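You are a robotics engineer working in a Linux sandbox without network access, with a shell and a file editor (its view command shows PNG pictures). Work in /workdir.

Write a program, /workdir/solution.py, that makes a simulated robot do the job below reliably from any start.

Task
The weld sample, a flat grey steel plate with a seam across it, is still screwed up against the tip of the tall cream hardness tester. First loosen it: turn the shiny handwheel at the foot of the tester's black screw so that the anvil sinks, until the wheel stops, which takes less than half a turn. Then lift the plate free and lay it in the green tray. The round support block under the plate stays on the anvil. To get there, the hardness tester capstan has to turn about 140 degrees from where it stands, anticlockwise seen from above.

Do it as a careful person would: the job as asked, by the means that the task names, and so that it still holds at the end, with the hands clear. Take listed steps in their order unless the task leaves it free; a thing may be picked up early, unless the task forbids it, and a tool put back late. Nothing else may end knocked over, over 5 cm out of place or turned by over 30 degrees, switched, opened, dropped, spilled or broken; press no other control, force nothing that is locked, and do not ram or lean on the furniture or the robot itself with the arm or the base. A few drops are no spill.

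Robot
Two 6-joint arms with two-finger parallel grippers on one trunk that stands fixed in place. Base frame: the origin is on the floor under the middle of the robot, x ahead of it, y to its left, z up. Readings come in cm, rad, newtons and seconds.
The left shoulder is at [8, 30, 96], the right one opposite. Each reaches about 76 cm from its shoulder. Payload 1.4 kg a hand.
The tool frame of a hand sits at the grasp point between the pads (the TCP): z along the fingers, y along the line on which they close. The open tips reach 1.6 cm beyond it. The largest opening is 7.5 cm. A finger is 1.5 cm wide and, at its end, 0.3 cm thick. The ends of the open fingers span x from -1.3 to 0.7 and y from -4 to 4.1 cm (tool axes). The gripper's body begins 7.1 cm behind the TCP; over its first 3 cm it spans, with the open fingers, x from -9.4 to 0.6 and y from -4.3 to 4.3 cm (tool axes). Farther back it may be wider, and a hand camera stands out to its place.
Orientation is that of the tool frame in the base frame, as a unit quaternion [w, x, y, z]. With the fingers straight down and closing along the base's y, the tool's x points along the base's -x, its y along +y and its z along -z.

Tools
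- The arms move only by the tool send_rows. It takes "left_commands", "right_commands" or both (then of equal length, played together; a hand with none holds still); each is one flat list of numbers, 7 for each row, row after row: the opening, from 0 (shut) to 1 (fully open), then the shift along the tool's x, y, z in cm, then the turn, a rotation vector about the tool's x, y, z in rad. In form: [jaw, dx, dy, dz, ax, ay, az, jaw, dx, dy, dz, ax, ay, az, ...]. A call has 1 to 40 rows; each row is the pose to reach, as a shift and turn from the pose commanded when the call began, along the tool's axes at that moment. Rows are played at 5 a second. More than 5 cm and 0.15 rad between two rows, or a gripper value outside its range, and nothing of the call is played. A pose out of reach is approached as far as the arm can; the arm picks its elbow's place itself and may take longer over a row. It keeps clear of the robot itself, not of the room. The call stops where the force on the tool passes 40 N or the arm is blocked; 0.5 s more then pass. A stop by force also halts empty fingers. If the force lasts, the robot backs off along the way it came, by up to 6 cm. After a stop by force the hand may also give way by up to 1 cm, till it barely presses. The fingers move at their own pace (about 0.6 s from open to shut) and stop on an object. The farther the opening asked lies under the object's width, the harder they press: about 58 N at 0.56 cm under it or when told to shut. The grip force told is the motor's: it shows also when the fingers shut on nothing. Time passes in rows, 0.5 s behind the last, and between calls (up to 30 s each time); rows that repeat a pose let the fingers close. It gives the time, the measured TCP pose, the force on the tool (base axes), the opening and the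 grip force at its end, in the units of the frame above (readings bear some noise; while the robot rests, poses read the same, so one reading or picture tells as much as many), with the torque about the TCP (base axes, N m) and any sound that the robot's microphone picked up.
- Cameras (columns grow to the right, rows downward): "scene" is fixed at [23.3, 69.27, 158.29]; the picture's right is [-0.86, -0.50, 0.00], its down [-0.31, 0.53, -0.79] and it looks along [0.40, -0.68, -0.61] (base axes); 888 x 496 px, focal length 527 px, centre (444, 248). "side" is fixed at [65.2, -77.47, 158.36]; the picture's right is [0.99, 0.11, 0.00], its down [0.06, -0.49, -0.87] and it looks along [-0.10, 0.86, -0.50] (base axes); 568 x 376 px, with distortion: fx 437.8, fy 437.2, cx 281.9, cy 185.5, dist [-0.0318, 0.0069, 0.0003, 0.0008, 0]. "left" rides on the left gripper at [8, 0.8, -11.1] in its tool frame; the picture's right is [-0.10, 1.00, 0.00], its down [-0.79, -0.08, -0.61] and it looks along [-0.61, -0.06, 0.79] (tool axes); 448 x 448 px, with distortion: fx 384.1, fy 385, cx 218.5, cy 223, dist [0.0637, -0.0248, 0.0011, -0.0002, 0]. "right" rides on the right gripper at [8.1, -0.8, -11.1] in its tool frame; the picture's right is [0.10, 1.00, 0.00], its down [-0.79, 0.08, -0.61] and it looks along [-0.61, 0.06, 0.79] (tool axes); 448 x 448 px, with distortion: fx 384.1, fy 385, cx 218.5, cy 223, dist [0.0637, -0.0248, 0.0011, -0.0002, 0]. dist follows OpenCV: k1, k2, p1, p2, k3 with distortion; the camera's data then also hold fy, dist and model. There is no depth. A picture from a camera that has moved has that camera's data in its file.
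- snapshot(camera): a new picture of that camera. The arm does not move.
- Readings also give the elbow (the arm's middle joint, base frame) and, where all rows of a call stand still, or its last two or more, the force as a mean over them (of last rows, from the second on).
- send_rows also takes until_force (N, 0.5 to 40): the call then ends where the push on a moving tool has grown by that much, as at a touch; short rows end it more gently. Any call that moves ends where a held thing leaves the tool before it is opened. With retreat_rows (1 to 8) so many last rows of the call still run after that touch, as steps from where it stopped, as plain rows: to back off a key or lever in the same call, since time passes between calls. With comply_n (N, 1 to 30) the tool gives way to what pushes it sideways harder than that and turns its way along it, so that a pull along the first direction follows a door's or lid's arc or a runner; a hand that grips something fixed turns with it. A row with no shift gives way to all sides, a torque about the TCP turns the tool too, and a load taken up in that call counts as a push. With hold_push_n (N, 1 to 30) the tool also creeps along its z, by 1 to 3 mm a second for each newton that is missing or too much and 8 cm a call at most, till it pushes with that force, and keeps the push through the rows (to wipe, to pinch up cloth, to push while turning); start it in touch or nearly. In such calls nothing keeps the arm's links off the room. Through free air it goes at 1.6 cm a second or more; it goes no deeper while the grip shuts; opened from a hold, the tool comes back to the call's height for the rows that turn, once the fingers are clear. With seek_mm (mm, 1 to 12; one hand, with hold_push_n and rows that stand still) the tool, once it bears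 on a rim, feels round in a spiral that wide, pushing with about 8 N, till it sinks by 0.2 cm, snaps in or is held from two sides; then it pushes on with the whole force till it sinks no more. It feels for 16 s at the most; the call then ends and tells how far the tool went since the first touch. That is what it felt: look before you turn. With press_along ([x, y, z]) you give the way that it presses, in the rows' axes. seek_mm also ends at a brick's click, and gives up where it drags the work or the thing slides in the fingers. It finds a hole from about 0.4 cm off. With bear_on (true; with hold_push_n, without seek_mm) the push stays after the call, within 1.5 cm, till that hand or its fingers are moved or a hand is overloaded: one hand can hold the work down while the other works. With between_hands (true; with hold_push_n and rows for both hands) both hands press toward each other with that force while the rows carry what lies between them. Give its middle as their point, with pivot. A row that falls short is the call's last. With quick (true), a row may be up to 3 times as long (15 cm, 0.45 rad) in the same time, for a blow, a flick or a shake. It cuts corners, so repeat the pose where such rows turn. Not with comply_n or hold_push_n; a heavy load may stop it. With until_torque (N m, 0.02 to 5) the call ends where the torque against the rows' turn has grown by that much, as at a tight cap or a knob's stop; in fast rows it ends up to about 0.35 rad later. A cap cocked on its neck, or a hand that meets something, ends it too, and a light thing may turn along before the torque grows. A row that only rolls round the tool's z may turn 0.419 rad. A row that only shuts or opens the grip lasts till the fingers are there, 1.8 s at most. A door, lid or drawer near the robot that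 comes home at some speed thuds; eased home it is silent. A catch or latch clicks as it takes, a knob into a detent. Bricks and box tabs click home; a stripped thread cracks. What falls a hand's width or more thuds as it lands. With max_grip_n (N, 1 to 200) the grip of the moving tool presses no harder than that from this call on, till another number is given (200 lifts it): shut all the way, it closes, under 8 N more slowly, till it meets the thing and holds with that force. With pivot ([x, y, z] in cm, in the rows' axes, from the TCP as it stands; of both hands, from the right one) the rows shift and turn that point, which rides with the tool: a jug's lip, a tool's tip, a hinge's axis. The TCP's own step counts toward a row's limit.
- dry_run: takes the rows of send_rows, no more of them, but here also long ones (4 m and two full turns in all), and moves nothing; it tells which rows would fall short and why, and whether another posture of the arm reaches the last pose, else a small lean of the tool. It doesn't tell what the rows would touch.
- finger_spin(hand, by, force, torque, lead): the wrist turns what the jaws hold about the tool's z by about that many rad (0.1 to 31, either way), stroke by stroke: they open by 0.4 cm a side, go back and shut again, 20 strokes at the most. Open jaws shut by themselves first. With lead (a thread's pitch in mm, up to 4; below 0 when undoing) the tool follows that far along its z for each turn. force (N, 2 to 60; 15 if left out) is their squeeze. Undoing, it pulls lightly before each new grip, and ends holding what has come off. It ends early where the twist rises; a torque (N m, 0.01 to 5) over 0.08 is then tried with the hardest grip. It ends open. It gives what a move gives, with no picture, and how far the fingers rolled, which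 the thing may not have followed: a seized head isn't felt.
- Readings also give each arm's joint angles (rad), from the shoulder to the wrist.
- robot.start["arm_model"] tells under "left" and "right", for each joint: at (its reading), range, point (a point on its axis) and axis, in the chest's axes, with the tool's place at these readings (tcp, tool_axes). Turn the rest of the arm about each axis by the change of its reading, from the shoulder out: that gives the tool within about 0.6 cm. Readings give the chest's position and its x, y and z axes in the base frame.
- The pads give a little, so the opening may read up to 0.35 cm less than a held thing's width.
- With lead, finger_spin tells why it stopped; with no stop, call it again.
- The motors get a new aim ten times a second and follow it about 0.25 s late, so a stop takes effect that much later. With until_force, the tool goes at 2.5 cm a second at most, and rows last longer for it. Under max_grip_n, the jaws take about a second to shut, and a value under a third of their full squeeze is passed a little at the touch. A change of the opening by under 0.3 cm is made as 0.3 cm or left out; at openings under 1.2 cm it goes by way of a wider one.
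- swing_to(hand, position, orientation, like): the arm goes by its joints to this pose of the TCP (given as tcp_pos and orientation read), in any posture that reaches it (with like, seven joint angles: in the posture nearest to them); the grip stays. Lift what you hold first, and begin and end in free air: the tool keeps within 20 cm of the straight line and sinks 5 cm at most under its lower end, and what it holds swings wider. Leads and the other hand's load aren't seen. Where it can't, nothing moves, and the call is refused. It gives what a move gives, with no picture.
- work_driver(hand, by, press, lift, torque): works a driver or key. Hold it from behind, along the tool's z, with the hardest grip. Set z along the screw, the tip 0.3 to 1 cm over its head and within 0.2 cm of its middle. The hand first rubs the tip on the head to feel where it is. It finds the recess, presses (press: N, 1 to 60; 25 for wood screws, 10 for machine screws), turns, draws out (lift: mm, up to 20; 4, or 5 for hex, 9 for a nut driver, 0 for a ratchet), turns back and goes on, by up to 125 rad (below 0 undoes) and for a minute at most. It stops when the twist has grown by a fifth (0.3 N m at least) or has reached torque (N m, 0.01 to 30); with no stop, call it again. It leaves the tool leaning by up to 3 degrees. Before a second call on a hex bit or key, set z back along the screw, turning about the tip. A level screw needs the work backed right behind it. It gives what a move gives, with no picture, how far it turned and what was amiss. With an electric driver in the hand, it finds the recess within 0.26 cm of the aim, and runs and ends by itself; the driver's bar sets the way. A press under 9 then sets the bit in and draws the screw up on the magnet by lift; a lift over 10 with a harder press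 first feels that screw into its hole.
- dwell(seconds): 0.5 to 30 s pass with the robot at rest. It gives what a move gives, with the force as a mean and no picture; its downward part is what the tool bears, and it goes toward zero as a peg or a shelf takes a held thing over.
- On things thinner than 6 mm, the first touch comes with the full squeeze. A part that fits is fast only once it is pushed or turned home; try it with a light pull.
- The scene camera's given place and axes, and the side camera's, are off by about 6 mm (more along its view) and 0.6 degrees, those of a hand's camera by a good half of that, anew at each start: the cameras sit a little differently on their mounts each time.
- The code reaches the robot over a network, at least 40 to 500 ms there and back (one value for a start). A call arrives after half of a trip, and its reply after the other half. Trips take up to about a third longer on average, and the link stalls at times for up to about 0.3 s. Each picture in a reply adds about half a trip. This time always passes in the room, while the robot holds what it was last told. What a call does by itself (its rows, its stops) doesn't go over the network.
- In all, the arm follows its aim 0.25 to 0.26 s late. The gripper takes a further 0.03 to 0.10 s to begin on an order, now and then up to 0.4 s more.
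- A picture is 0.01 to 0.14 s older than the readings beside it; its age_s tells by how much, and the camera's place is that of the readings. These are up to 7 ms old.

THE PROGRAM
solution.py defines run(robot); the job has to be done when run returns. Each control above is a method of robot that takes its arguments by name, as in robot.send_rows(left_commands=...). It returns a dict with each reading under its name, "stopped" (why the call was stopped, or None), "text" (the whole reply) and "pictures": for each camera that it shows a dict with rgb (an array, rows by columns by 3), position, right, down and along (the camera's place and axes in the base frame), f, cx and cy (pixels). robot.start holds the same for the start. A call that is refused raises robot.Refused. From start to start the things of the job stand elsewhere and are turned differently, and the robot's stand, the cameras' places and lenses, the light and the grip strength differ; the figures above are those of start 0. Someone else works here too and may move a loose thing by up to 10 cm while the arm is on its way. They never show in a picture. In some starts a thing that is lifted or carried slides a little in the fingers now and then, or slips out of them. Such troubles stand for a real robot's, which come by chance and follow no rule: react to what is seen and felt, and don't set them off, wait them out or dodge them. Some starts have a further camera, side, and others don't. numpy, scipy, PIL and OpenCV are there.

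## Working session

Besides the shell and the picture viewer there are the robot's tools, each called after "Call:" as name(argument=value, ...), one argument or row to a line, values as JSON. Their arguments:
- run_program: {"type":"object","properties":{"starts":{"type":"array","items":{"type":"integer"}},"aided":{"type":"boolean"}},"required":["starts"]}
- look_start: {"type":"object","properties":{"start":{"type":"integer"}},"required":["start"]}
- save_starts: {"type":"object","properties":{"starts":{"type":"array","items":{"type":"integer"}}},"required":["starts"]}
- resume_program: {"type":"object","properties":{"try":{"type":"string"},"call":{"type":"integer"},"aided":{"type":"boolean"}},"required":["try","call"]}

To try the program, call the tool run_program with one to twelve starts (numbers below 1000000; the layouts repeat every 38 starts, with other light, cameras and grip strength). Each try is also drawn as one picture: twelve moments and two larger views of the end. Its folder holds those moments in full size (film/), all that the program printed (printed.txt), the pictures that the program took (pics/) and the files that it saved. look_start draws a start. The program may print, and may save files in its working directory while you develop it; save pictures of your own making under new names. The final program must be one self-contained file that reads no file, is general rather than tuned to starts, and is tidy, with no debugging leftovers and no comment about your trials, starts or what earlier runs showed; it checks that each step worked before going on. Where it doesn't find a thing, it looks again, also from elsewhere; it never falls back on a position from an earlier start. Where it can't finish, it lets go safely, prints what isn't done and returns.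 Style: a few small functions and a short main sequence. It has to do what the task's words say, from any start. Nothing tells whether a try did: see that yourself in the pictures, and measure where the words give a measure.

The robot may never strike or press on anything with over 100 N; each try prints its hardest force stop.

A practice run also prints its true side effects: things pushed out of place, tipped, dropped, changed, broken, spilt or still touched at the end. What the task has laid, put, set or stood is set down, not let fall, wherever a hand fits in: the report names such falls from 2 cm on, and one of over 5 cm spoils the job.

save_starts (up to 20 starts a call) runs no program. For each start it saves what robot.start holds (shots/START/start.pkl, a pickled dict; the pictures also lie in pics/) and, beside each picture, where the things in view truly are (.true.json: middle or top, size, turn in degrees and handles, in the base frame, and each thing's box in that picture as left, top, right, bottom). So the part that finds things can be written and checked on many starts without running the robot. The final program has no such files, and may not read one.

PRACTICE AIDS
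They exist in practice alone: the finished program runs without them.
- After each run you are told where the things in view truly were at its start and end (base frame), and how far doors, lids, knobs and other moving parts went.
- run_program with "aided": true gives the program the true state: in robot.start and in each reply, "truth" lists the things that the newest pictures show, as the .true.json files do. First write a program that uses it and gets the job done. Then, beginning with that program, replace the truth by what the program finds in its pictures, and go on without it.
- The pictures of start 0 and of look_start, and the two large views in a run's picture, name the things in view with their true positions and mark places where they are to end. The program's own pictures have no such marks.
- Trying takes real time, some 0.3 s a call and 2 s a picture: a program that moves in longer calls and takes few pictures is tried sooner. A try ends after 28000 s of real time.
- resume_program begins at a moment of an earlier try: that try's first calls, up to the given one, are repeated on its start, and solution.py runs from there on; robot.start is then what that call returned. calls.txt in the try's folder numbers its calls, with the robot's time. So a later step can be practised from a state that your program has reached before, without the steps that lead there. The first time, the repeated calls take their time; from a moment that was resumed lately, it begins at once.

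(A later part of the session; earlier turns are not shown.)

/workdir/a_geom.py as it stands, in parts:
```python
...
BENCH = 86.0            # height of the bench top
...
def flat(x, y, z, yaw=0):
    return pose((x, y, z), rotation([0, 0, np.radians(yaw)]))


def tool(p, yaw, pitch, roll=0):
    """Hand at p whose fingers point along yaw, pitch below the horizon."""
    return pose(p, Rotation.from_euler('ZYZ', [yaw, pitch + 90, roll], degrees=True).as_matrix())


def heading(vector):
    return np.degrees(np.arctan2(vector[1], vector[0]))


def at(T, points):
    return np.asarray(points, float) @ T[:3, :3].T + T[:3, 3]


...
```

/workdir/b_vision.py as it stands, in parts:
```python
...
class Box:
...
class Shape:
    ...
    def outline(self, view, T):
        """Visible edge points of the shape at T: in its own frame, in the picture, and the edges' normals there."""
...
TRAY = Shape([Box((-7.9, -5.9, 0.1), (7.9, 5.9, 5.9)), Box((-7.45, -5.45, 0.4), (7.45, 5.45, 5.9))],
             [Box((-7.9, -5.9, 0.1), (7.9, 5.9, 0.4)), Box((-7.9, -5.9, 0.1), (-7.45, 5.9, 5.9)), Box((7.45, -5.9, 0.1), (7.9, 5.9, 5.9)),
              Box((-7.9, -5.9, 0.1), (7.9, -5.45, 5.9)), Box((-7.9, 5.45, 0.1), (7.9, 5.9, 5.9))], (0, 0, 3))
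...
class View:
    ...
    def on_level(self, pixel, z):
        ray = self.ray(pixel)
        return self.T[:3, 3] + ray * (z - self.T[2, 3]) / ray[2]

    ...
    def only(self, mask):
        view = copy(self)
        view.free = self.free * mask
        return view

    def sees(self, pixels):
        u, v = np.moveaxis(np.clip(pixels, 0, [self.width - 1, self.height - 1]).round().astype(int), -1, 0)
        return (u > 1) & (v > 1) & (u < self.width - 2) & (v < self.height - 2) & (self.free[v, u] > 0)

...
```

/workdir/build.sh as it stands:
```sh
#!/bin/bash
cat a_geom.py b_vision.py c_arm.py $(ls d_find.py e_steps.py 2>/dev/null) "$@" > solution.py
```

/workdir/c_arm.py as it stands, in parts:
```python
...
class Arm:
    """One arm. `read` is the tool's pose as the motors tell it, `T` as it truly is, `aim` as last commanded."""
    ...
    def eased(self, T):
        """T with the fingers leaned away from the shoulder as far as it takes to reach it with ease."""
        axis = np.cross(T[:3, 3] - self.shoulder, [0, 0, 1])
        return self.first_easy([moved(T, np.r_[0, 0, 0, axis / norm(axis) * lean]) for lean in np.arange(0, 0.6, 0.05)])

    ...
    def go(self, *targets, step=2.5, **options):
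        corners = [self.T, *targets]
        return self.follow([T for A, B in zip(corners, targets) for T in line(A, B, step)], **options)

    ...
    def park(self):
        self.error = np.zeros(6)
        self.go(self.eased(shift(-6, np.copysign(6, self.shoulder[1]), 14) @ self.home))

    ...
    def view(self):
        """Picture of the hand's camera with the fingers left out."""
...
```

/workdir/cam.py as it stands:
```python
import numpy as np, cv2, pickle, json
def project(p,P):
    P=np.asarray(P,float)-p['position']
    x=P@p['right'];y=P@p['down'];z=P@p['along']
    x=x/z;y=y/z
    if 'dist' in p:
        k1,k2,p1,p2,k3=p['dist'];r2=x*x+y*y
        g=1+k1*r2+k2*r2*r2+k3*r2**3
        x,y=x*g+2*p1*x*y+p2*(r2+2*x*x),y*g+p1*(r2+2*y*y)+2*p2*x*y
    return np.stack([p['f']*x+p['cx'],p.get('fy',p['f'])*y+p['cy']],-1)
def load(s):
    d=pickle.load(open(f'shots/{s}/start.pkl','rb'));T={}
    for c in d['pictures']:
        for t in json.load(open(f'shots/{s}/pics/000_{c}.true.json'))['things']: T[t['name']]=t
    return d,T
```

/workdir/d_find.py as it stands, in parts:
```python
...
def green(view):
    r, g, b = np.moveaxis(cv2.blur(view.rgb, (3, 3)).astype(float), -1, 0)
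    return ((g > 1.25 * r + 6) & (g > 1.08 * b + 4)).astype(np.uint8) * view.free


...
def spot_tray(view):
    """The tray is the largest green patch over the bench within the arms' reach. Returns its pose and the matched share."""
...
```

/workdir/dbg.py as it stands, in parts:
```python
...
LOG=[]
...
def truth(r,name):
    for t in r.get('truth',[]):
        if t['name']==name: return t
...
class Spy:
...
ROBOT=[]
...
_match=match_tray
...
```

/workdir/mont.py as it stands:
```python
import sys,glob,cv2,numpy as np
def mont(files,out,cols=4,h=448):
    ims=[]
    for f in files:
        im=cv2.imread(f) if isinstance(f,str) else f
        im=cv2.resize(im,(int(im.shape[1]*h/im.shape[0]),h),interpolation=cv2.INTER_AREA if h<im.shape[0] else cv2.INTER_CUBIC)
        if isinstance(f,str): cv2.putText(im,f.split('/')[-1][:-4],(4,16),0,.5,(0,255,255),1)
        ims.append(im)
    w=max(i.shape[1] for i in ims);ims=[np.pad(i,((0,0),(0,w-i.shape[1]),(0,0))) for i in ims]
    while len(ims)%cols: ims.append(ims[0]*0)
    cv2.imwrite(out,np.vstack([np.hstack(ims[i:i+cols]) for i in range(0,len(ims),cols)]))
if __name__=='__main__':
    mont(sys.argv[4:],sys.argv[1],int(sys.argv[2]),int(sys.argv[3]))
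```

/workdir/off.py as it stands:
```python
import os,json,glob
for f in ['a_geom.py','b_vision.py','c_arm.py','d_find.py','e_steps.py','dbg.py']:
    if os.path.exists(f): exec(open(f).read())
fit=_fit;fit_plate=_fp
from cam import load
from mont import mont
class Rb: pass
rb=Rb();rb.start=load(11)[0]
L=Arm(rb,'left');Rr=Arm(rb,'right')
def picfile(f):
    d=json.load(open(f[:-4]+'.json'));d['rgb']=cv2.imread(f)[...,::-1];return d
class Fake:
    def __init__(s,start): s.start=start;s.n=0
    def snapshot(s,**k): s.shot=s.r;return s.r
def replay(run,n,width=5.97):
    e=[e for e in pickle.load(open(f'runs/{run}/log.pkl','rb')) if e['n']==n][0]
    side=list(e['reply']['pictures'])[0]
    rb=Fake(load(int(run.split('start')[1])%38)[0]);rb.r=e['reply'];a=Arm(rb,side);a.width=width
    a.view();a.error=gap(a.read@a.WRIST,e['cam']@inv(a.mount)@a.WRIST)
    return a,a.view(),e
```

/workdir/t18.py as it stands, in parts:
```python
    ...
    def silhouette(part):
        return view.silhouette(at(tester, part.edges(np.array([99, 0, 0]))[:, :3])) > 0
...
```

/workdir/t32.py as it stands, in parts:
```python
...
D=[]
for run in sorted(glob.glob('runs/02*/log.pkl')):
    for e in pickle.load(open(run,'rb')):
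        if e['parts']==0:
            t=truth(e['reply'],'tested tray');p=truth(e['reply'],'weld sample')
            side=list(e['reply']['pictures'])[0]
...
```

```bash
cd /workdir && cat > t33.py <<'E'
exec(open('off.py').read())
import time,sys
from multiprocessing import Pool
cv2.setNumThreads(1)
def spot2(view):
    patch = green(view) * view.silhouette(Box((40, -75, BENCH), (85, 50, BENCH + 6)).corners)
    count, labels, stats, centres = cv2.connectedComponentsWithStats(cv2.dilate(patch, np.ones((9, 9), np.uint8)))
    if count < 2: return None
    largest = 1 + stats[1:, cv2.CC_STAT_AREA].argmax()
    x, y, _ = view.on_level(centres[largest], BENCH + 3)
    T,o=max((_match(view,flat(x,y,BENCH,yaw)) for yaw in range(-90,90,45)),key=lambda r:r[1])
    v2=view.only(labels==largest)
    F,sh=fit(v2,TRAY,[T@flat(0,0,0,a) for a in (0,-15,15)],30)
    seen=view.sees(TRAY.outline(view,F)[1]).mean()
    return T,o,F,sh,seen
def job(a):
    run,n=a
    arm,v,e=replay(run,n,7.5);t=truth(e['reply'],'tested tray')
    tt=np.r_[t['centre'][:2],t['yaw']]
    def err(T):
        d=np.r_[T[:2,3],heading(T[:,0])]-tt;d[2]=(d[2]+90)%180-90;return d
    T,s=spot_tray(v)
    if T is None: return None
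    t0=time.time();r=spot2(v)
    return f"{run[1:].replace('start','')} {n} old %.2f {err(T)} | sil %.2f {err(r[0])} | fit %.2f vis %.2f {err(r[2])} %.1fs"%(s,r[1],r[3],r[4],time.time()-t0)
J=[]
for run in sorted(glob.glob('runs/02*/log.pkl')):
    for e in pickle.load(open(run,'rb')):
        if e['parts']==0: J.append((run.split('/')[1],e['n']))
with Pool(6) as p:
    for r in p.map(job,J):
        if r: print(r)
E
nproc; time python t33.py
```

```text
2
20_10 79 old 0.67 [  1.1   1.  -89.6] | sil 0.94 [ 1.8 -1.2  2.4] | fit 0.61 vis 0.51 [-0.2 -0.8 -1.4] 2.1s
20_10 77 old 0.85 [ 0.8 -1.2  0.3] | sil 0.96 [ 1.4 -0.9  0.9] | fit 0.58 vis 0.97 [ 0.9 -1.  -1.8] 2.4s
20_10 75 old 0.86 [ 0.  -1.7  1.9] | sil 0.95 [ 0.4 -0.9  2.1] | fit 0.70 vis 0.79 [ 1.  -1.1 -0.8] 2.4s
20_10 86 old 0.84 [-2.   1.  -0.4] | sil 0.94 [-1.   0.3 -2.4] | fit 0.73 vis 0.47 [-0.5  0.6 -2. ] 2.1s
20_2 65 old 0.71 [-3.9  0.8  1.7] | sil 0.88 [-2.3 -0.1 -4.7] | fit 0.73 vis 0.44 [-1.  -0.4 -1.8] 2.0s
20_2 63 old 0.71 [-2.9  0.3 -0.7] | sil 0.93 [-1.4  0.7 -3.5] | fit 0.62 vis 0.87 [-0.5  0.6 -1. ] 2.4s
20_2 87 old 0.70 [-3.8  0.7  1.7] | sil 0.87 [-2.5 -0.4 -5.6] | fit 0.69 vis 0.44 [-1.1 -0.3 -1.9] 2.1s
20_2 85 old 0.71 [-2.9  0.4 -0.5] | sil 0.93 [-1.4  0.7 -2.6] | fit 0.64 vis 0.88 [-0.9  0.5 -0.7] 2.4s
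20_2 121 old 0.72 [-4.2  0.7  0.5] | sil 0.88 [-2.2 -0.1 -3.5] | fit 0.73 vis 0.46 [-0.8 -0.5 -1.5] 1.9s
20_2 119 old 0.73 [-2.9  0.4 -0.6] | sil 0.93 [-1.4  1.  -0.5] | fit 0.59 vis 0.89 [-0.9  0.6 -0.7] 2.2s
20_5 67 old 0.84 [ 1.1 -0.3  1. ] | sil 0.97 [ 1.5 -0.3  0.9] | fit 0.66 vis 0.75 [ 1.5  0.1 -0.1] 2.4s
20_5 65 old 0.89 [ 0.6 -0.2  0.2] | sil 0.95 [ 0.9 -0.1  0. ] | fit 0.72 vis 0.89 [ 1.5 -0.4 -0.8] 2.4s
20_5 63 old 0.82 [-0.5 -0.7  1.1] | sil 0.95 [ 0.1 -0.4  0.9] | fit 0.73 vis 0.73 [ 1.2 -0.3  0.8] 2.4s
20_5 74 old 0.89 [-1.2 -1.4 -0.4] | sil 0.95 [-1.3 -1.6 -0.9] | fit 0.77 vis 0.48 [-1.4 -1.3 -3.4] 2.3s
20_5 104 old 0.86 [ 1.3 -0.3  0.6] | sil 0.97 [ 1.5 -0.3  0. ] | fit 0.68 vis 0.77 [ 1.5  0.1 -0.3] 2.4s
20_9 67 old 0.20 [ -2.4   1.1 -69.3] | sil 0.58 [  4.8  -5.2 -49.7] | fit 0.41 vis 0.20 [  3.7  -4.9 -64.7] 2.2s
20_9 95 old 0.20 [ -5.    2.9 -23.2] | sil 0.60 [  4.6  -5.4 -50.6] | fit 0.39 vis 0.21 [  3.9  -5.1 -66. ] 2.1s
20_9 124 old 0.20 [ -4.3   2.6 -23.4] | sil 0.58 [  4.4  -5.3 -50.6] | fit 0.45 vis 0.19 [  3.5  -5.  -65.6] 2.1s
20_9 168 old 0.21 [ -3.8   2.4 -23.4] | sil 0.57 [  4.9  -5.3 -49.4] | fit 0.41 vis 0.20 [  3.7  -5.  -64.5] 2.2s
20_9 166 old 0.63 [-5.7 -2.8 87.9] | sil 0.89 [-3.4  0.3 -3.5] | fit 0.67 vis 0.90 [-0.8 -1.3 -2.6] 2.5s
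20_9 164 old 0.62 [-5.5  2.4 86.1] | sil 0.87 [-2.9  0.  -2. ] | fit 0.70 vis 1.00 [-0.6  0.1 -2.4] 2.4s
21_12 66 old 0.37 [2.9 1.4 6. ] | sil 0.88 [ 3.3 -0.2  1.9] | fit 0.71 vis 0.66 [1.3 0.8 0.8] 2.5s
21_12 99 old 0.49 [2.8 0.  0.8] | sil 0.88 [ 3.4 -0.4  1. ] | fit 0.67 vis 0.66 [1.3 0.8 0.8] 2.4s
21_13 82 old 0.54 [  0.2  -1.2 -68.3] | sil 0.90 [ 0.8 -3.1  0.1] | fit 0.76 vis 0.36 [ 1.5 -2.   2.9] 2.2s
21_13 80 old 0.35 [ -8.5  -3.2 -81.6] | sil 0.87 [-2.9 -1.3  1. ] | fit 0.59 vis 0.83 [-0.4 -1.4  2.2] 2.5s
21_13 78 old 0.52 [ -7.8   1.7 -87.3] | sil 0.85 [-4.4 -0.8  5.5] | fit 0.55 vis 0.88 [-1.1  0.3  1.7] 2.4s
21_13 89 old 0.43 [-0.8 -3.6 -0.5] | sil 0.78 [ 3.7 -4.8 -1.1] | fit 0.71 vis 0.27 [ 1.8 -2.4  3. ] 2.2s
21_14 81 old 0.27 [-10.4   4.7  -7.8] | sil 0.93 [-0.1  1.8 -3.5] | fit 0.82 vis 0.39 [ 0.1  2.6 -3.2] 2.3s
21_14 79 old 0.44 [ 1.6  2.1 83.2] | sil 0.80 [ 3.6  1.3 -1.1] | fit 0.56 vis 1.00 [ 1.3  1.4 -2.8] 2.4s
21_14 77 old 0.17 [12.1  1.3 -0.1] | sil 0.78 [ 5.8  1.6 -4.4] | fit 0.52 vis 0.63 [ 2.7  0.4 -2.3] 2.3s
21_14 88 old 0.65 [-4.3  2.5  7. ] | sil 0.90 [-3.7 -0.8 82. ] | fit 0.57 vis 0.44 [-1.3 -1.5 86.5] 2.2s
21_14 116 old 0.27 [ -9.6   5.2 -18.4] | sil 0.94 [ 0.1  1.7 -5.6] | fit 0.77 vis 0.46 [ 0.2  2.6 -3.4] 2.3s
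21_14 132 old 0.71 [-2.6 -0.  81.4] | sil 0.93 [-0.1  1.8 -5.6] | fit 0.78 vis 0.45 [ 0.1  2.7 -3.1] 2.3s
21_14 147 old 0.26 [-10.    5.3 -18.7] | sil 0.94 [ 0.1  1.6 -6.5] | fit 0.71 vis 0.42 [ 0.4  2.3 -4.7] 2.3s
21_14 163 old 0.26 [-10.    5.3 -18.4] | sil 0.94 [ 0.1  1.6 -5.6] | fit 0.70 vis 0.42 [ 0.4  2.2 -4.7] 2.3s
21_14 179 old 0.27 [ -9.5   5.1 -18.4] | sil 0.94 [ 0.2  1.7 -5.6] | fit 0.75 vis 0.40 [ 0.4  2.2 -4.4] 2.3s
22_14 55 old 0.27 [ -9.5   5.1 -18.5] | sil 0.93 [ 0.   1.7 -5.6] | fit 0.82 vis 0.44 [ 0.1  2.6 -3.3] 2.3s
22_14 53 old 0.29 [ 8.1  0.4 -1. ] | sil 0.80 [3.7 1.4 0.1] | fit 0.60 vis 1.00 [ 1.4  1.5 -2.9] 2.5s
22_14 51 old 0.33 [  3.9   3.1 -89.9] | sil 0.79 [ 6.1  2.  -4.4] | fit 0.61 vis 0.63 [ 2.   0.2 -2.4] 2.4s
22_14 62 old 0.63 [-4.6  2.4  7.5] | sil 0.91 [-3.3 -0.6 85.9] | fit 0.55 vis 0.37 [ -1.1  -0.2 -83.8] 2.2s
22_14 94 old 0.27 [-10.4   4.6 -13.9] | sil 0.93 [-0.1  1.6 -5.6] | fit 0.77 vis 0.40 [ 0.3  2.2 -4.5] 2.2s
22_16 69 old 0.01 [  0.9   3.6 -49. ] | sil 0.13 [  0.7  -3.5 -88.1] | fit 0.00 vis 0.02 [  0.7  -3.5 -88.1] 1.8s
22_16 99 old 0.01 [  0.7   3.2 -39. ] | sil 0.14 [  5.7  -5.1 -53. ] | fit 0.12 vis 0.00 [  5.9  -4.9 -38.2] 1.9s
22_16 125 old 0.01 [  0.4   3.5 -39. ] | sil 0.12 [  0.5  -3.5 -88.1] | fit 0.00 vis 0.02 [  0.5  -3.5 -88.1] 1.9s
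22_3 79 old 0.40 [-4.7 -0.6 -1.5] | sil 0.91 [ 2.  -1.7 -2.6] | fit 0.48 vis 0.50 [ 0.7 -3.1 -0.7] 2.3s
22_4 77 old 0.09 [ -4.5  10.6 -82.2] | sil 0.75 [ -2.    0.3 -11.7] | fit 0.79 vis 0.09 [ -2.4   0.6 -11.8] 2.0s
23_0 67 old 0.50 [-6.3 -4.4 86.1] | sil 0.85 [-2.5 -1.8 13.4] | fit 0.61 vis 0.88 [ 0.3 -2.9 -0. ] 2.4s
23_0 65 old 0.46 [-8.9 -3.   4.4] | sil 0.83 [-3.5 -2.9 -4.3] | fit 0.63 vis 0.90 [-0.7 -1.5 -3. ] 1.9s
23_0 63 old 0.47 [-8.1 -4.8 -1.7] | sil 0.78 [-2.4 -0.9 81.5] | fit 0.52 vis 0.50 [ -0.1   0.6 -87.5] 2.3s
23_0 74 old 0.58 [3.4 0.5 6. ] | sil 0.86 [ 3.2  1.8 23. ] | fit 0.63 vis 0.71 [1.8 0.2 4.4] 1.8s
23_0 72 old 0.69 [ 4.4 -0.5 -2.6] | sil 0.89 [ 5.5  0.6 13.4] | fit 0.48 vis 0.52 [ 3.8 -0.2 -2.4] 1.0s
24_0 108 old 0.42 [ -6.5  -4.4 -86.8] | sil 0.86 [-2.8 -1.5  7.4] | fit 0.61 vis 0.83 [-0.  -3.1 -2.1] 2.0s
24_0 106 old 0.48 [ -8.2  -6.  -90. ] | sil 0.82 [-4.2 -3.  14.9] | fit 0.59 vis 0.92 [-0.3 -1.6 -0.9] 1.2s
24_0 104 old 0.43 [ -7.4  -5.5 -13.2] | sil 0.83 [ -7.8  -1.  -27.1] | fit 0.56 vis 0.43 [ -2.3   0.7 -10.1] 1.8s
24_0 115 old 0.43 [4.1 0.  8. ] | sil 0.85 [ 4.   0.8 14. ] | fit 0.53 vis 0.64 [2.3 1.1 8.3] 1.1s
24_0 113 old 0.61 [  3.1  -1.5 -85.2] | sil 0.88 [5.9 0.1 8. ] | fit 0.66 vis 0.27 [4.9 0.4 5. ] 0.7s
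24_49 80 old 0.72 [-4.1  2.4 87.2] | sil 0.91 [-1.  -0.6 -1. ] | fit 0.64 vis 0.45 [-0.3 -0.3 -2.3] 1.9s
real	0m30.824s
user	0m55.547s
sys	0m4.441s
```

```bash
cd /workdir && cat > x2.py <<'E'

def run(robot):
    robot=Spy(robot);ROBOT.append(robot)
    left, right = arms = Arm(robot, 'left'), Arm(robot, 'right')
    right.park();left.park()
    for x,z,pitch in (38,104,60),(38,104,45),(32,108,52):
        for s in 1.0,0.6,0.1:
            left.go(left.eased(tool((x, s * left.home[1, 3], z), 0, pitch)))
            v=left.view()
            LOG.append(dict(n=v.n,reply=v.reply,cam=v.T,free=np.packbits(v.free),guesses=[],T=None,share=0,parts=0));pickle.dump(LOG,open('log.pkl','wb'))
    left.park()
    print(' '*3000)
E
./build.sh dbg.py x2.py
```

```text
(no output)
```

Call:
run_program(
  starts=[0,2,10,14],
  aided=true,
)

```text
start 0: the program ran to its end; ended at 27 s after 21 calls; force stops 0; side effects: none; picture: runs/025_start0/film.png
truly, at the start (base frame, cm): hardness tester capstan middle [79.1, 20.1, 100.2], turned to 140.4 degrees (shut 0.0, open 1260.0); weld sample middle [77.0, 20.0, 119.2], turned -180.0 degrees; tested tray inside top [59.8, -6.0, 86.4], turned -23.0 degrees; spring plunger middle [65.8, -33.0, 87.8], turned -90.0 degrees; yellow plunger pin middle [65.8, -33.0, 90.4], slid to -0.0 (shut 0.0, open 1.8); spring plunger middle [65.8, -26.0, 87.8], turned -90.0 degrees; red plunger pin middle [65.8, -26.0, 90.4], slid to -0.0 (shut 0.0, open 1.8); spring plunger middle [65.8, -19.0, 87.8], turned -90.0 degrees; blue plunger pin middle [65.8, -19.0, 90.4], slid to -0.0 (shut 0.0, open 1.8); tested tray middle [59.8, -6.0, 89.0], turned -23.0 degrees; rubber test block middle [61.2, -57.0, 87.2], turned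 -90.0 degrees; rubber test block middle [61.2, -64.5, 87.2], turned -90.0 degrees; hardness tester anvil middle [79.2, 20.0, 108.3], slid to 0.39 (shut 0.0, open 3.5)
truly, at the end (base frame, cm): hardness tester capstan middle [79.1, 20.1, 100.2], turned to 140.4 degrees (shut 0.0, open 1260.0); weld sample middle [77.0, 20.0, 119.2], turned -180.0 degrees; tested tray inside top [59.8, -6.0, 86.4], turned -23.0 degrees; yellow plunger pin middle [65.8, -33.0, 90.4], slid to -0.0 (shut 0.0, open 1.8); spring plunger middle [65.8, -33.0, 87.8], turned -90.0 degrees; red plunger pin middle [65.8, -26.0, 90.4], slid to -0.0 (shut 0.0, open 1.8); spring plunger middle [65.8, -26.0, 87.8], turned -90.0 degrees; rubber test block middle [61.2, -57.0, 87.2], turned -90.0 degrees; blue plunger pin middle [65.8, -19.0, 90.4], slid to -0.0 (shut 0.0, open 1.8); spring plunger middle [65.8, -19.0, 87.8], turned -90.0 degrees; rubber test block middle [61.2, -64.5, 87.2], turned -90.0 degrees; tested tray middle [59.8, -6.0, 89.0], turned -23.0 degrees
truly, parts that move: hardness tester capstan turns from 0 (shut) to 1260 (open) degrees: 140.4 at the start, 140.4 to 140.4 on the way, 140.4 at the end; yellow plunger pin slides from 0 (shut) to 18 (open) mm: -0 at the start, -0 to -0 on the way, -0 at the end; red plunger pin slides from 0 (shut) to 18 (open) mm: -0 at the start, -0 to -0 on the way, -0 at the end; blue plunger pin slides from 0 (shut) to 18 (open) mm: -0 at the start, -0 to -0 on the way, -0 at the end; hardness tester anvil slides from 0 (shut) to 35 (open) mm: 3.9 at the start, 3.9 to 3.9 on the way, 3.9 at the end; hardness tester power button slides from 0 (shut) to 3 (open) mm: -0 at the start, -0 to -0 on the way, -0 at the end; hardness tester start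 button slides from 0 (shut) to 3 (open) mm: -0 at the start, -0 to -0 on the way, -0 at the end

start 2: the program ran to its end; ended at 28 s after 21 calls; force stops 0; side effects: none; picture: runs/025_start2/film.png
truly, at the start (base frame, cm): hardness tester capstan middle [74.1, 5.1, 100.2], turned to 140.4 degrees (shut 0.0, open 1260.0); weld sample middle [72.0, 5.0, 119.2], turned -180.0 degrees; tested tray inside top [56.9, -36.8, 86.4], turned 179.0 degrees; tested tray middle [56.9, -36.8, 89.0], turned 179.0 degrees; spring plunger middle [56.2, -46.6, 87.8], turned -90.0 degrees; blue plunger pin middle [56.2, -46.6, 90.4], slid to -0.0 (shut 0.0, open 1.8); hardness test block middle [64.7, -27.6, 87.5], turned -90.0 degrees; spring plunger middle [56.2, -53.6, 87.8], turned -90.0 degrees; red plunger pin middle [56.2, -53.6, 90.4], slid to -0.0 (shut 0.0, open 1.8); hardness test block middle [73.2, -27.6, 87.5], turned -90.0 degrees; spring plunger middle [56.2, -60.6, 87.8], turned -90.0 degrees; yellow plunger pin middle [56.2, -60.6, 90.4], slid to -0.0 (shut 0.0, open 1.8); spring tester power button middle [78.4, -42.8, 107.5], slid to -0.0 (shut 0.0, open 0.3)
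truly, at the end (base frame, cm): hardness tester capstan middle [74.1, 5.1, 100.2], turned to 140.4 degrees (shut 0.0, open 1260.0); weld sample middle [72.0, 5.0, 119.2], turned -180.0 degrees; tested tray inside top [56.9, -36.8, 86.4], turned 179.0 degrees; tested tray middle [56.9, -36.8, 89.0], turned 179.0 degrees; blue plunger pin middle [56.2, -46.6, 90.4], slid to -0.0 (shut 0.0, open 1.8); spring plunger middle [56.2, -46.6, 87.8], turned -90.0 degrees; red plunger pin middle [56.2, -53.6, 90.4], slid to -0.0 (shut 0.0, open 1.8); spring plunger middle [56.2, -53.6, 87.8], turned -90.0 degrees; yellow plunger pin middle [56.2, -60.6, 90.4], slid to -0.0 (shut 0.0, open 1.8); hardness test block middle [64.7, -27.6, 87.5], turned -90.0 degrees; spring plunger middle [56.2, -60.6, 87.8], turned -90.0 degrees; hardness test block middle [73.2, -27.6, 87.5], turned -90.0 degrees
truly, parts that move: hardness tester capstan turns from 0 (shut) to 1260 (open) degrees: 140.4 at the start, 140.4 to 140.4 on the way, 140.4 at the end; blue plunger pin slides from 0 (shut) to 18 (open) mm: -0 at the start, -0 to -0 on the way, -0 at the end; red plunger pin slides from 0 (shut) to 18 (open) mm: -0 at the start, -0 to -0 on the way, -0 at the end; yellow plunger pin slides from 0 (shut) to 18 (open) mm: -0 at the start, -0 to -0 on the way, -0 at the end; spring tester power button slides from 0 (shut) to 3 (open) mm: -0 at the start, -0 to -0 on the way, -0 at the end; hardness tester anvil slides from 0 (shut) to 35 (open) mm: 3.9 at the start, 3.9 to 3.9 on the way, 3.9 at the end; hardness tester power button slides from 0 (shut) to 3 (open) mm: -0 at the start, -0 to -0 on the way, -0 at the end; hardness tester indenter slides from 0 (shut) to 6 (open) mm: -0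 at the start, -0 to -0 on the way, -0 at the end

start 10: the program ran to its end; ended at 32 s after 21 calls; force stops 0; side effects: none; picture: runs/025_start10/film.png
truly, at the start (base frame, cm): hardness tester capstan middle [74.1, 20.1, 100.2], turned to 140.4 degrees (shut 0.0, open 1260.0); weld sample middle [72.0, 20.0, 119.2], turned -180.0 degrees; tested tray inside top [53.6, -15.9, 86.4], turned 87.0 degrees; spring plunger middle [56.2, -27.6, 87.8], turned -90.0 degrees; blue plunger pin middle [56.2, -27.6, 90.4], slid to -0.0 (shut 0.0, open 1.8); spring plunger middle [56.2, -34.6, 87.8], turned -90.0 degrees; red plunger pin middle [56.2, -34.6, 90.4], slid to -0.0 (shut 0.0, open 1.8); spring plunger middle [56.2, -41.6, 87.8], turned -90.0 degrees; tested tray middle [53.6, -15.9, 89.0], turned 87.0 degrees; yellow plunger pin middle [56.2, -41.6, 90.4], slid to -0.0 (shut 0.0, open 1.8); rubber test block middle [56.2, -57.0, 87.2], turned -90.0 degrees; hardness test block middle [64.7, -8.6, 87.5], turned -90.0 degrees; hardness test block middle [73.2, -8.6, 87.5], turned -90.0 degrees; hardness tester anvil middle [74.2, 20.0, 108.3], slid to 0.39 (shut 0.0, open 3.5); spring tester power button middle [78.4, -27.8, 107.5], slid to -0.0 (shut 0.0, open 0.3); spring tester zero button middle [78.4, -32.0, 107.8], slid to -0.0 (shut 0.0, open 0.3)
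truly, at the end (base frame, cm): hardness tester capstan middle [74.1, 20.1, 100.2], turned to 140.4 degrees (shut 0.0, open 1260.0); weld sample middle [72.0, 20.0, 119.2], turned -180.0 degrees; tested tray inside top [53.6, -15.9, 86.4], turned 87.0 degrees; red plunger pin middle [56.2, -34.6, 90.4], slid to -0.0 (shut 0.0, open 1.8); yellow plunger pin middle [56.2, -41.6, 90.4], slid to -0.0 (shut 0.0, open 1.8); blue plunger pin middle [56.2, -27.6, 90.4], slid to -0.0 (shut 0.0, open 1.8); spring plunger middle [56.2, -34.6, 87.8], turned -90.0 degrees; spring plunger middle [56.2, -41.6, 87.8], turned -90.0 degrees; spring plunger middle [56.2, -27.6, 87.8], turned -90.0 degrees; tested tray middle [53.6, -15.9, 89.0], turned 87.0 degrees; rubber test block middle [56.2, -57.0, 87.2], turned -90.0 degrees; rubber test block middle [56.2, -64.5, 87.2], turned -90.0 degrees; hardness tester anvil middle [74.2, 20.0, 108.3], slid to 0.39 (shut 0.0, open 3.5); hardness test block middle [64.7, -8.6, 87.5], turned -90.0 degrees; rubber test block middle [56.2, -72.0, 87.2], turned -90.0 degrees
truly, parts that move: hardness tester capstan turns from 0 (shut) to 1260 (open) degrees: 140.4 at the start, 140.4 to 140.4 on the way, 140.4 at the end; blue plunger pin slides from 0 (shut) to 18 (open) mm: -0 at the start, -0 to -0 on the way, -0 at the end; red plunger pin slides from 0 (shut) to 18 (open) mm: -0 at the start, -0 to -0 on the way, -0 at the end; yellow plunger pin slides from 0 (shut) to 18 (open) mm: -0 at the start, -0 to -0 on the way, -0 at the end; hardness tester anvil slides from 0 (shut) to 35 (open) mm: 3.9 at the start, 3.9 to 3.9 on the way, 3.9 at the end; spring tester power button slides from 0 (shut) to 3 (open) mm: -0 at the start, -0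 to -0 on the way, -0 at the end; spring tester zero button slides from 0 (shut) to 3 (open) mm: -0 at the start, -0 to -0 on the way, -0 at the end; hardness tester power button slides from 0 (shut) to 3 (open) mm: -0 at the start, -0 to -0 on the way, -0 at the end

start 14: the program ran to its end; ended at 31 s after 21 calls; force stops 0; side effects: none; picture: runs/025_start14/film.png
truly, at the start (base frame, cm): hardness tester capstan middle [79.1, 20.1, 100.2], turned to 140.4 degrees (shut 0.0, open 1260.0); weld sample middle [77.0, 20.0, 119.2], turned -180.0 degrees; tested tray inside top [61.9, -20.2, 86.4], turned 179.0 degrees; spring plunger middle [61.2, -30.0, 87.8], turned -90.0 degrees; blue plunger pin middle [61.2, -30.0, 90.4], slid to -0.0 (shut 0.0, open 1.8); spring plunger middle [61.2, -37.0, 87.8], turned -90.0 degrees; red plunger pin middle [61.2, -37.0, 90.4], slid to -0.0 (shut 0.0, open 1.8); tested tray middle [61.9, -20.2, 89.0], turned 179.0 degrees; spring plunger middle [61.2, -44.0, 87.8], turned -90.0 degrees; yellow plunger pin middle [61.2, -44.0, 90.4], slid to -0.0 (shut 0.0, open 1.8); hardness test block middle [69.7, -11.0, 87.5], turned -90.0 degrees; hardness test block middle [78.2, -11.0, 87.5], turned -90.0 degrees
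truly, at the end (base frame, cm): hardness tester capstan middle [79.1, 20.1, 100.2], turned to 140.4 degrees (shut 0.0, open 1260.0); weld sample middle [77.0, 20.0, 119.2], turned -180.0 degrees; tested tray inside top [61.9, -20.2, 86.4], turned 179.0 degrees; red plunger pin middle [61.2, -37.0, 90.4], slid to -0.0 (shut 0.0, open 1.8); blue plunger pin middle [61.2, -30.0, 90.4], slid to -0.0 (shut 0.0, open 1.8); yellow plunger pin middle [61.2, -44.0, 90.4], slid to -0.0 (shut 0.0, open 1.8); spring plunger middle [61.2, -37.0, 87.8], turned -90.0 degrees; spring plunger middle [61.2, -30.0, 87.8], turned -90.0 degrees; spring plunger middle [61.2, -44.0, 87.8], turned -90.0 degrees; tested tray middle [61.9, -20.2, 89.0], turned 179.0 degrees; rubber test block middle [61.2, -57.0, 87.2], turned -90.0 degrees; rubber test block middle [61.2, -64.5, 87.2], turned -90.0 degrees
truly, parts that move: hardness tester capstan turns from 0 (shut) to 1260 (open) degrees: 140.4 at the start, 140.4 to 140.4 on the way, 140.4 at the end; blue plunger pin slides from 0 (shut) to 18 (open) mm: -0 at the start, -0 to -0 on the way, -0 at the end; red plunger pin slides from 0 (shut) to 18 (open) mm: -0 at the start, -0 to -0 on the way, -0 at the end; yellow plunger pin slides from 0 (shut) to 18 (open) mm: -0 at the start, -0 to -0 on the way, -0 at the end; hardness tester anvil slides from 0 (shut) to 35 (open) mm: 3.9 at the start, 3.9 to 3.9 on the way, 3.9 at the end; hardness tester power button slides from 0 (shut) to 3 (open) mm: -0 at the start, -0 to -0 on the way, -0 at the end; hardness tester start button slides from 0 (shut) to 3 (open) mm: -0 at the start, -0 to -0 on the way, -0 at the end
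```

```bash
cd /workdir && cat > t34.py <<'E'
exec(open('off.py').read())
rows=[]
for s in 0,2:
    run=f'025_start{s}';ims=[]
    for e in pickle.load(open(f'runs/{run}/log.pkl','rb')):
        a,v,e=replay(run,e['n'],7.5)
        im=v.rgb[...,::-1].copy();im[v.free==0]//=2
        ims.append(cv2.resize(im,(220,220),interpolation=cv2.INTER_AREA))
    rows.append(np.hstack(ims))
cv2.imwrite('m.png',np.vstack(rows))
E
python t34.py
```

```text
(no output)
```

View /workdir/m.png

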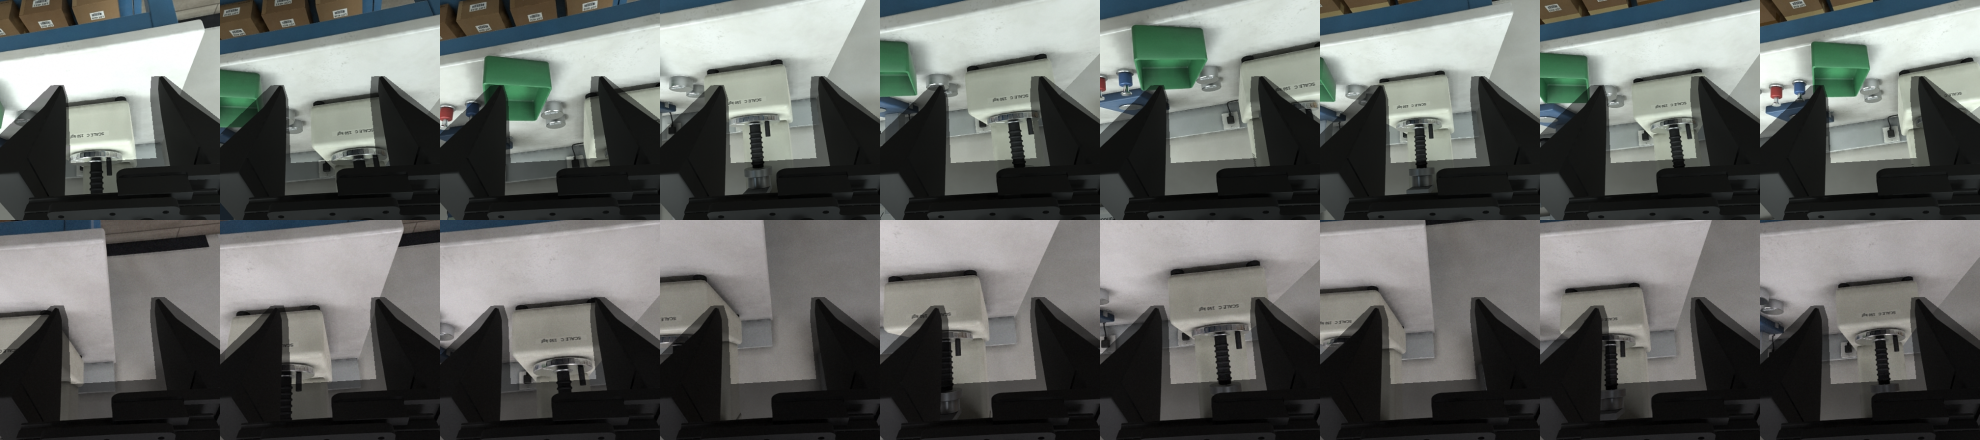

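```bash
cd /workdir && cat > t33.py <<'E'
exec(open('off.py').read())
import time,sys
from multiprocessing import Pool
cv2.setNumThreads(1)
def spot2(view,sil):
    patch = green(view) * view.silhouette(Box((40, -75, BENCH), (85, 50, BENCH + 6)).corners)
    count, labels, stats, centres = cv2.connectedComponentsWithStats(cv2.dilate(patch, np.ones((9, 9), np.uint8)))
    if count < 2: return None
    largest = 1 + stats[1:, cv2.CC_STAT_AREA].argmax()
    x, y, _ = view.on_level(centres[largest], BENCH + 3)
    v2=view.only(labels==largest)
    if sil:
        T,o=max((_match(view,flat(x,y,BENCH,yaw)) for yaw in range(-90,90,45)),key=lambda r:r[1])
        F,sh=fit(v2,TRAY,[T@flat(0,0,0,a) for a in (0,-15,15)],30)
    else: F,sh=fit(v2,TRAY,[flat(x,y,BENCH,yaw) for yaw in range(-90,90,10)])
    inside, patch = view.silhouette(at(F, TRAY.parts[0].corners)), patch * v2.free
    iou=(inside * patch).sum() / (inside.sum() + 5 * (patch > inside).sum() + 1)
    seen=view.sees(TRAY.outline(view,F)[1]).mean()
    return F,sh,seen,iou
def job(a):
    run,n=a
    arm,v,e=replay(run,n,7.5);t=truth(e['reply'],'tested tray')
    if not t: return
    tt=np.r_[t['centre'][:2],t['yaw']]
    def err(T):
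        d=np.r_[T[:2,3],heading(T[:,0])]-tt;d[2]=(d[2]+90)%180-90;return d.round().astype(int)
    o=f"{run[1:].replace('start','')} {n}"
    for sil in 0,1:
        r=spot2(v,sil)
        if r is None: return
        if r[2]<.3 and not sil: return
        o+=f" | %.2f v%.2f i%.2f {err(r[0])}"%r[1:]
    return o
J=[];seen=set()
for run in sorted(glob.glob('runs/02*/log.pkl')):
    for e in pickle.load(open(run,'rb')):
        if e['parts']==0:
            key=(run.split('start')[1],*e['cam'][:3,3].round(-1)) 
            if key not in seen: J.append((run.split('/')[1],e['n']))
            seen.add(key)
with Pool(2) as p:
    for r in p.map(job,J):
        if r: print(r)
E
time python t33.py
```

```text
20_10 79 | 0.72 v0.57 i0.85 [ 1 -1 -2] | 0.61 v0.51 i0.86 [ 0 -1 -1]
20_10 77 | 0.58 v0.95 i0.92 [ 1 -1 -3] | 0.58 v0.97 i0.91 [ 1 -1 -2]
20_10 75 | 0.69 v0.79 i0.90 [ 1 -1 -1] | 0.70 v0.79 i0.90 [ 1 -1 -1]
20_2 65 | 0.61 v0.39 i0.72 [-4  0  3] | 0.73 v0.44 i0.80 [-1  0 -2]
20_2 63 | 0.47 v0.88 i0.75 [-2  1 -1] | 0.62 v0.87 i0.84 [ 0  1 -1]
20_5 67 | 0.67 v0.75 i0.84 [2 0 0] | 0.66 v0.75 i0.84 [2 0 0]
20_5 65 | 0.72 v0.89 i0.92 [ 1  0 -1] | 0.72 v0.89 i0.92 [ 1  0 -1]
20_5 63 | 0.73 v0.73 i0.86 [1 0 1] | 0.73 v0.73 i0.86 [1 0 1]
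20_9 67 | 0.48 v0.45 i0.22 [ -1   1 -22] | 0.41 v0.20 i0.48 [  4  -5 -65]
20_9 166 | 0.74 v0.75 i0.62 [-5 -3 88] | 0.67 v0.90 i0.82 [-1 -1 -3]
20_9 164 | 0.73 v0.88 i0.66 [-4  2 87] | 0.70 v1.00 i0.92 [-1  0 -2]
21_12 66 | 0.63 v0.67 i0.53 [1 1 2] | 0.71 v0.66 i0.54 [1 1 1]
21_13 82 | 0.62 v0.31 i0.55 [ -2  -1 -71] | 0.76 v0.36 i0.67 [ 1 -2  3]
21_13 80 | 0.66 v0.88 i0.59 [ -4  -4 -88] | 0.59 v0.83 i0.88 [ 0 -1  2]
21_13 78 | 0.55 v0.92 i0.58 [ -5   2 -87] | 0.55 v0.88 i0.87 [-1  0  2]
21_14 81 | 0.59 v0.53 i0.17 [-11   2  79] | 0.82 v0.39 i0.65 [ 0  3 -3]
21_14 79 | 0.57 v1.00 i0.91 [ 1  1 -3] | 0.56 v1.00 i0.90 [ 1  1 -3]
21_14 77 | 0.61 v0.63 i0.57 [ 2  0 -1] | 0.52 v0.63 i0.58 [ 3  0 -2]
22_3 79 | 0.50 v0.48 i0.36 [-1 -3  1] | 0.48 v0.50 i0.36 [ 1 -3 -1]
22_4 77 | 0.58 v0.36 i0.31 [-2  5 50] | 0.79 v0.09 i0.81 [ -2   1 -12]
23_0 67 | 0.51 v0.94 i0.55 [ -4  -4 -89] | 0.61 v0.88 i0.83 [ 0 -3  0]
23_0 65 | 0.45 v0.90 i0.58 [-6 -5 87] | 0.63 v0.90 i0.80 [-1 -1 -3]
23_0 63 | 0.60 v0.45 i0.72 [-1  0 -5] | 0.52 v0.50 i0.69 [  0   1 -88]
23_0 72 | 0.46 v0.60 i0.18 [2 1 1] | 0.48 v0.52 i0.33 [ 4  0 -2]
24_49 80 | 0.62 v0.45 i0.85 [ 0  0 -2] | 0.64 v0.45 i0.84 [ 0  0 -2]
25_0 12 | 0.63 v0.59 i0.59 [ 8 -2  4] | 0.56 v0.59 i0.60 [ 7 -1  5]
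25_0 14 | 0.60 v0.94 i0.92 [2 0 3] | 0.55 v0.94 i0.92 [2 0 5]
25_10 14 | 0.74 v0.47 i0.92 [ 1  0 -1] | 0.56 v0.46 i0.93 [-1  2 89]
25_14 14 | 0.78 v0.60 i0.76 [0 1 0] | 0.70 v0.50 i0.67 [-2  0 89]
real	0m43.761s
user	1m19.959s
sys	0m2.629s
```

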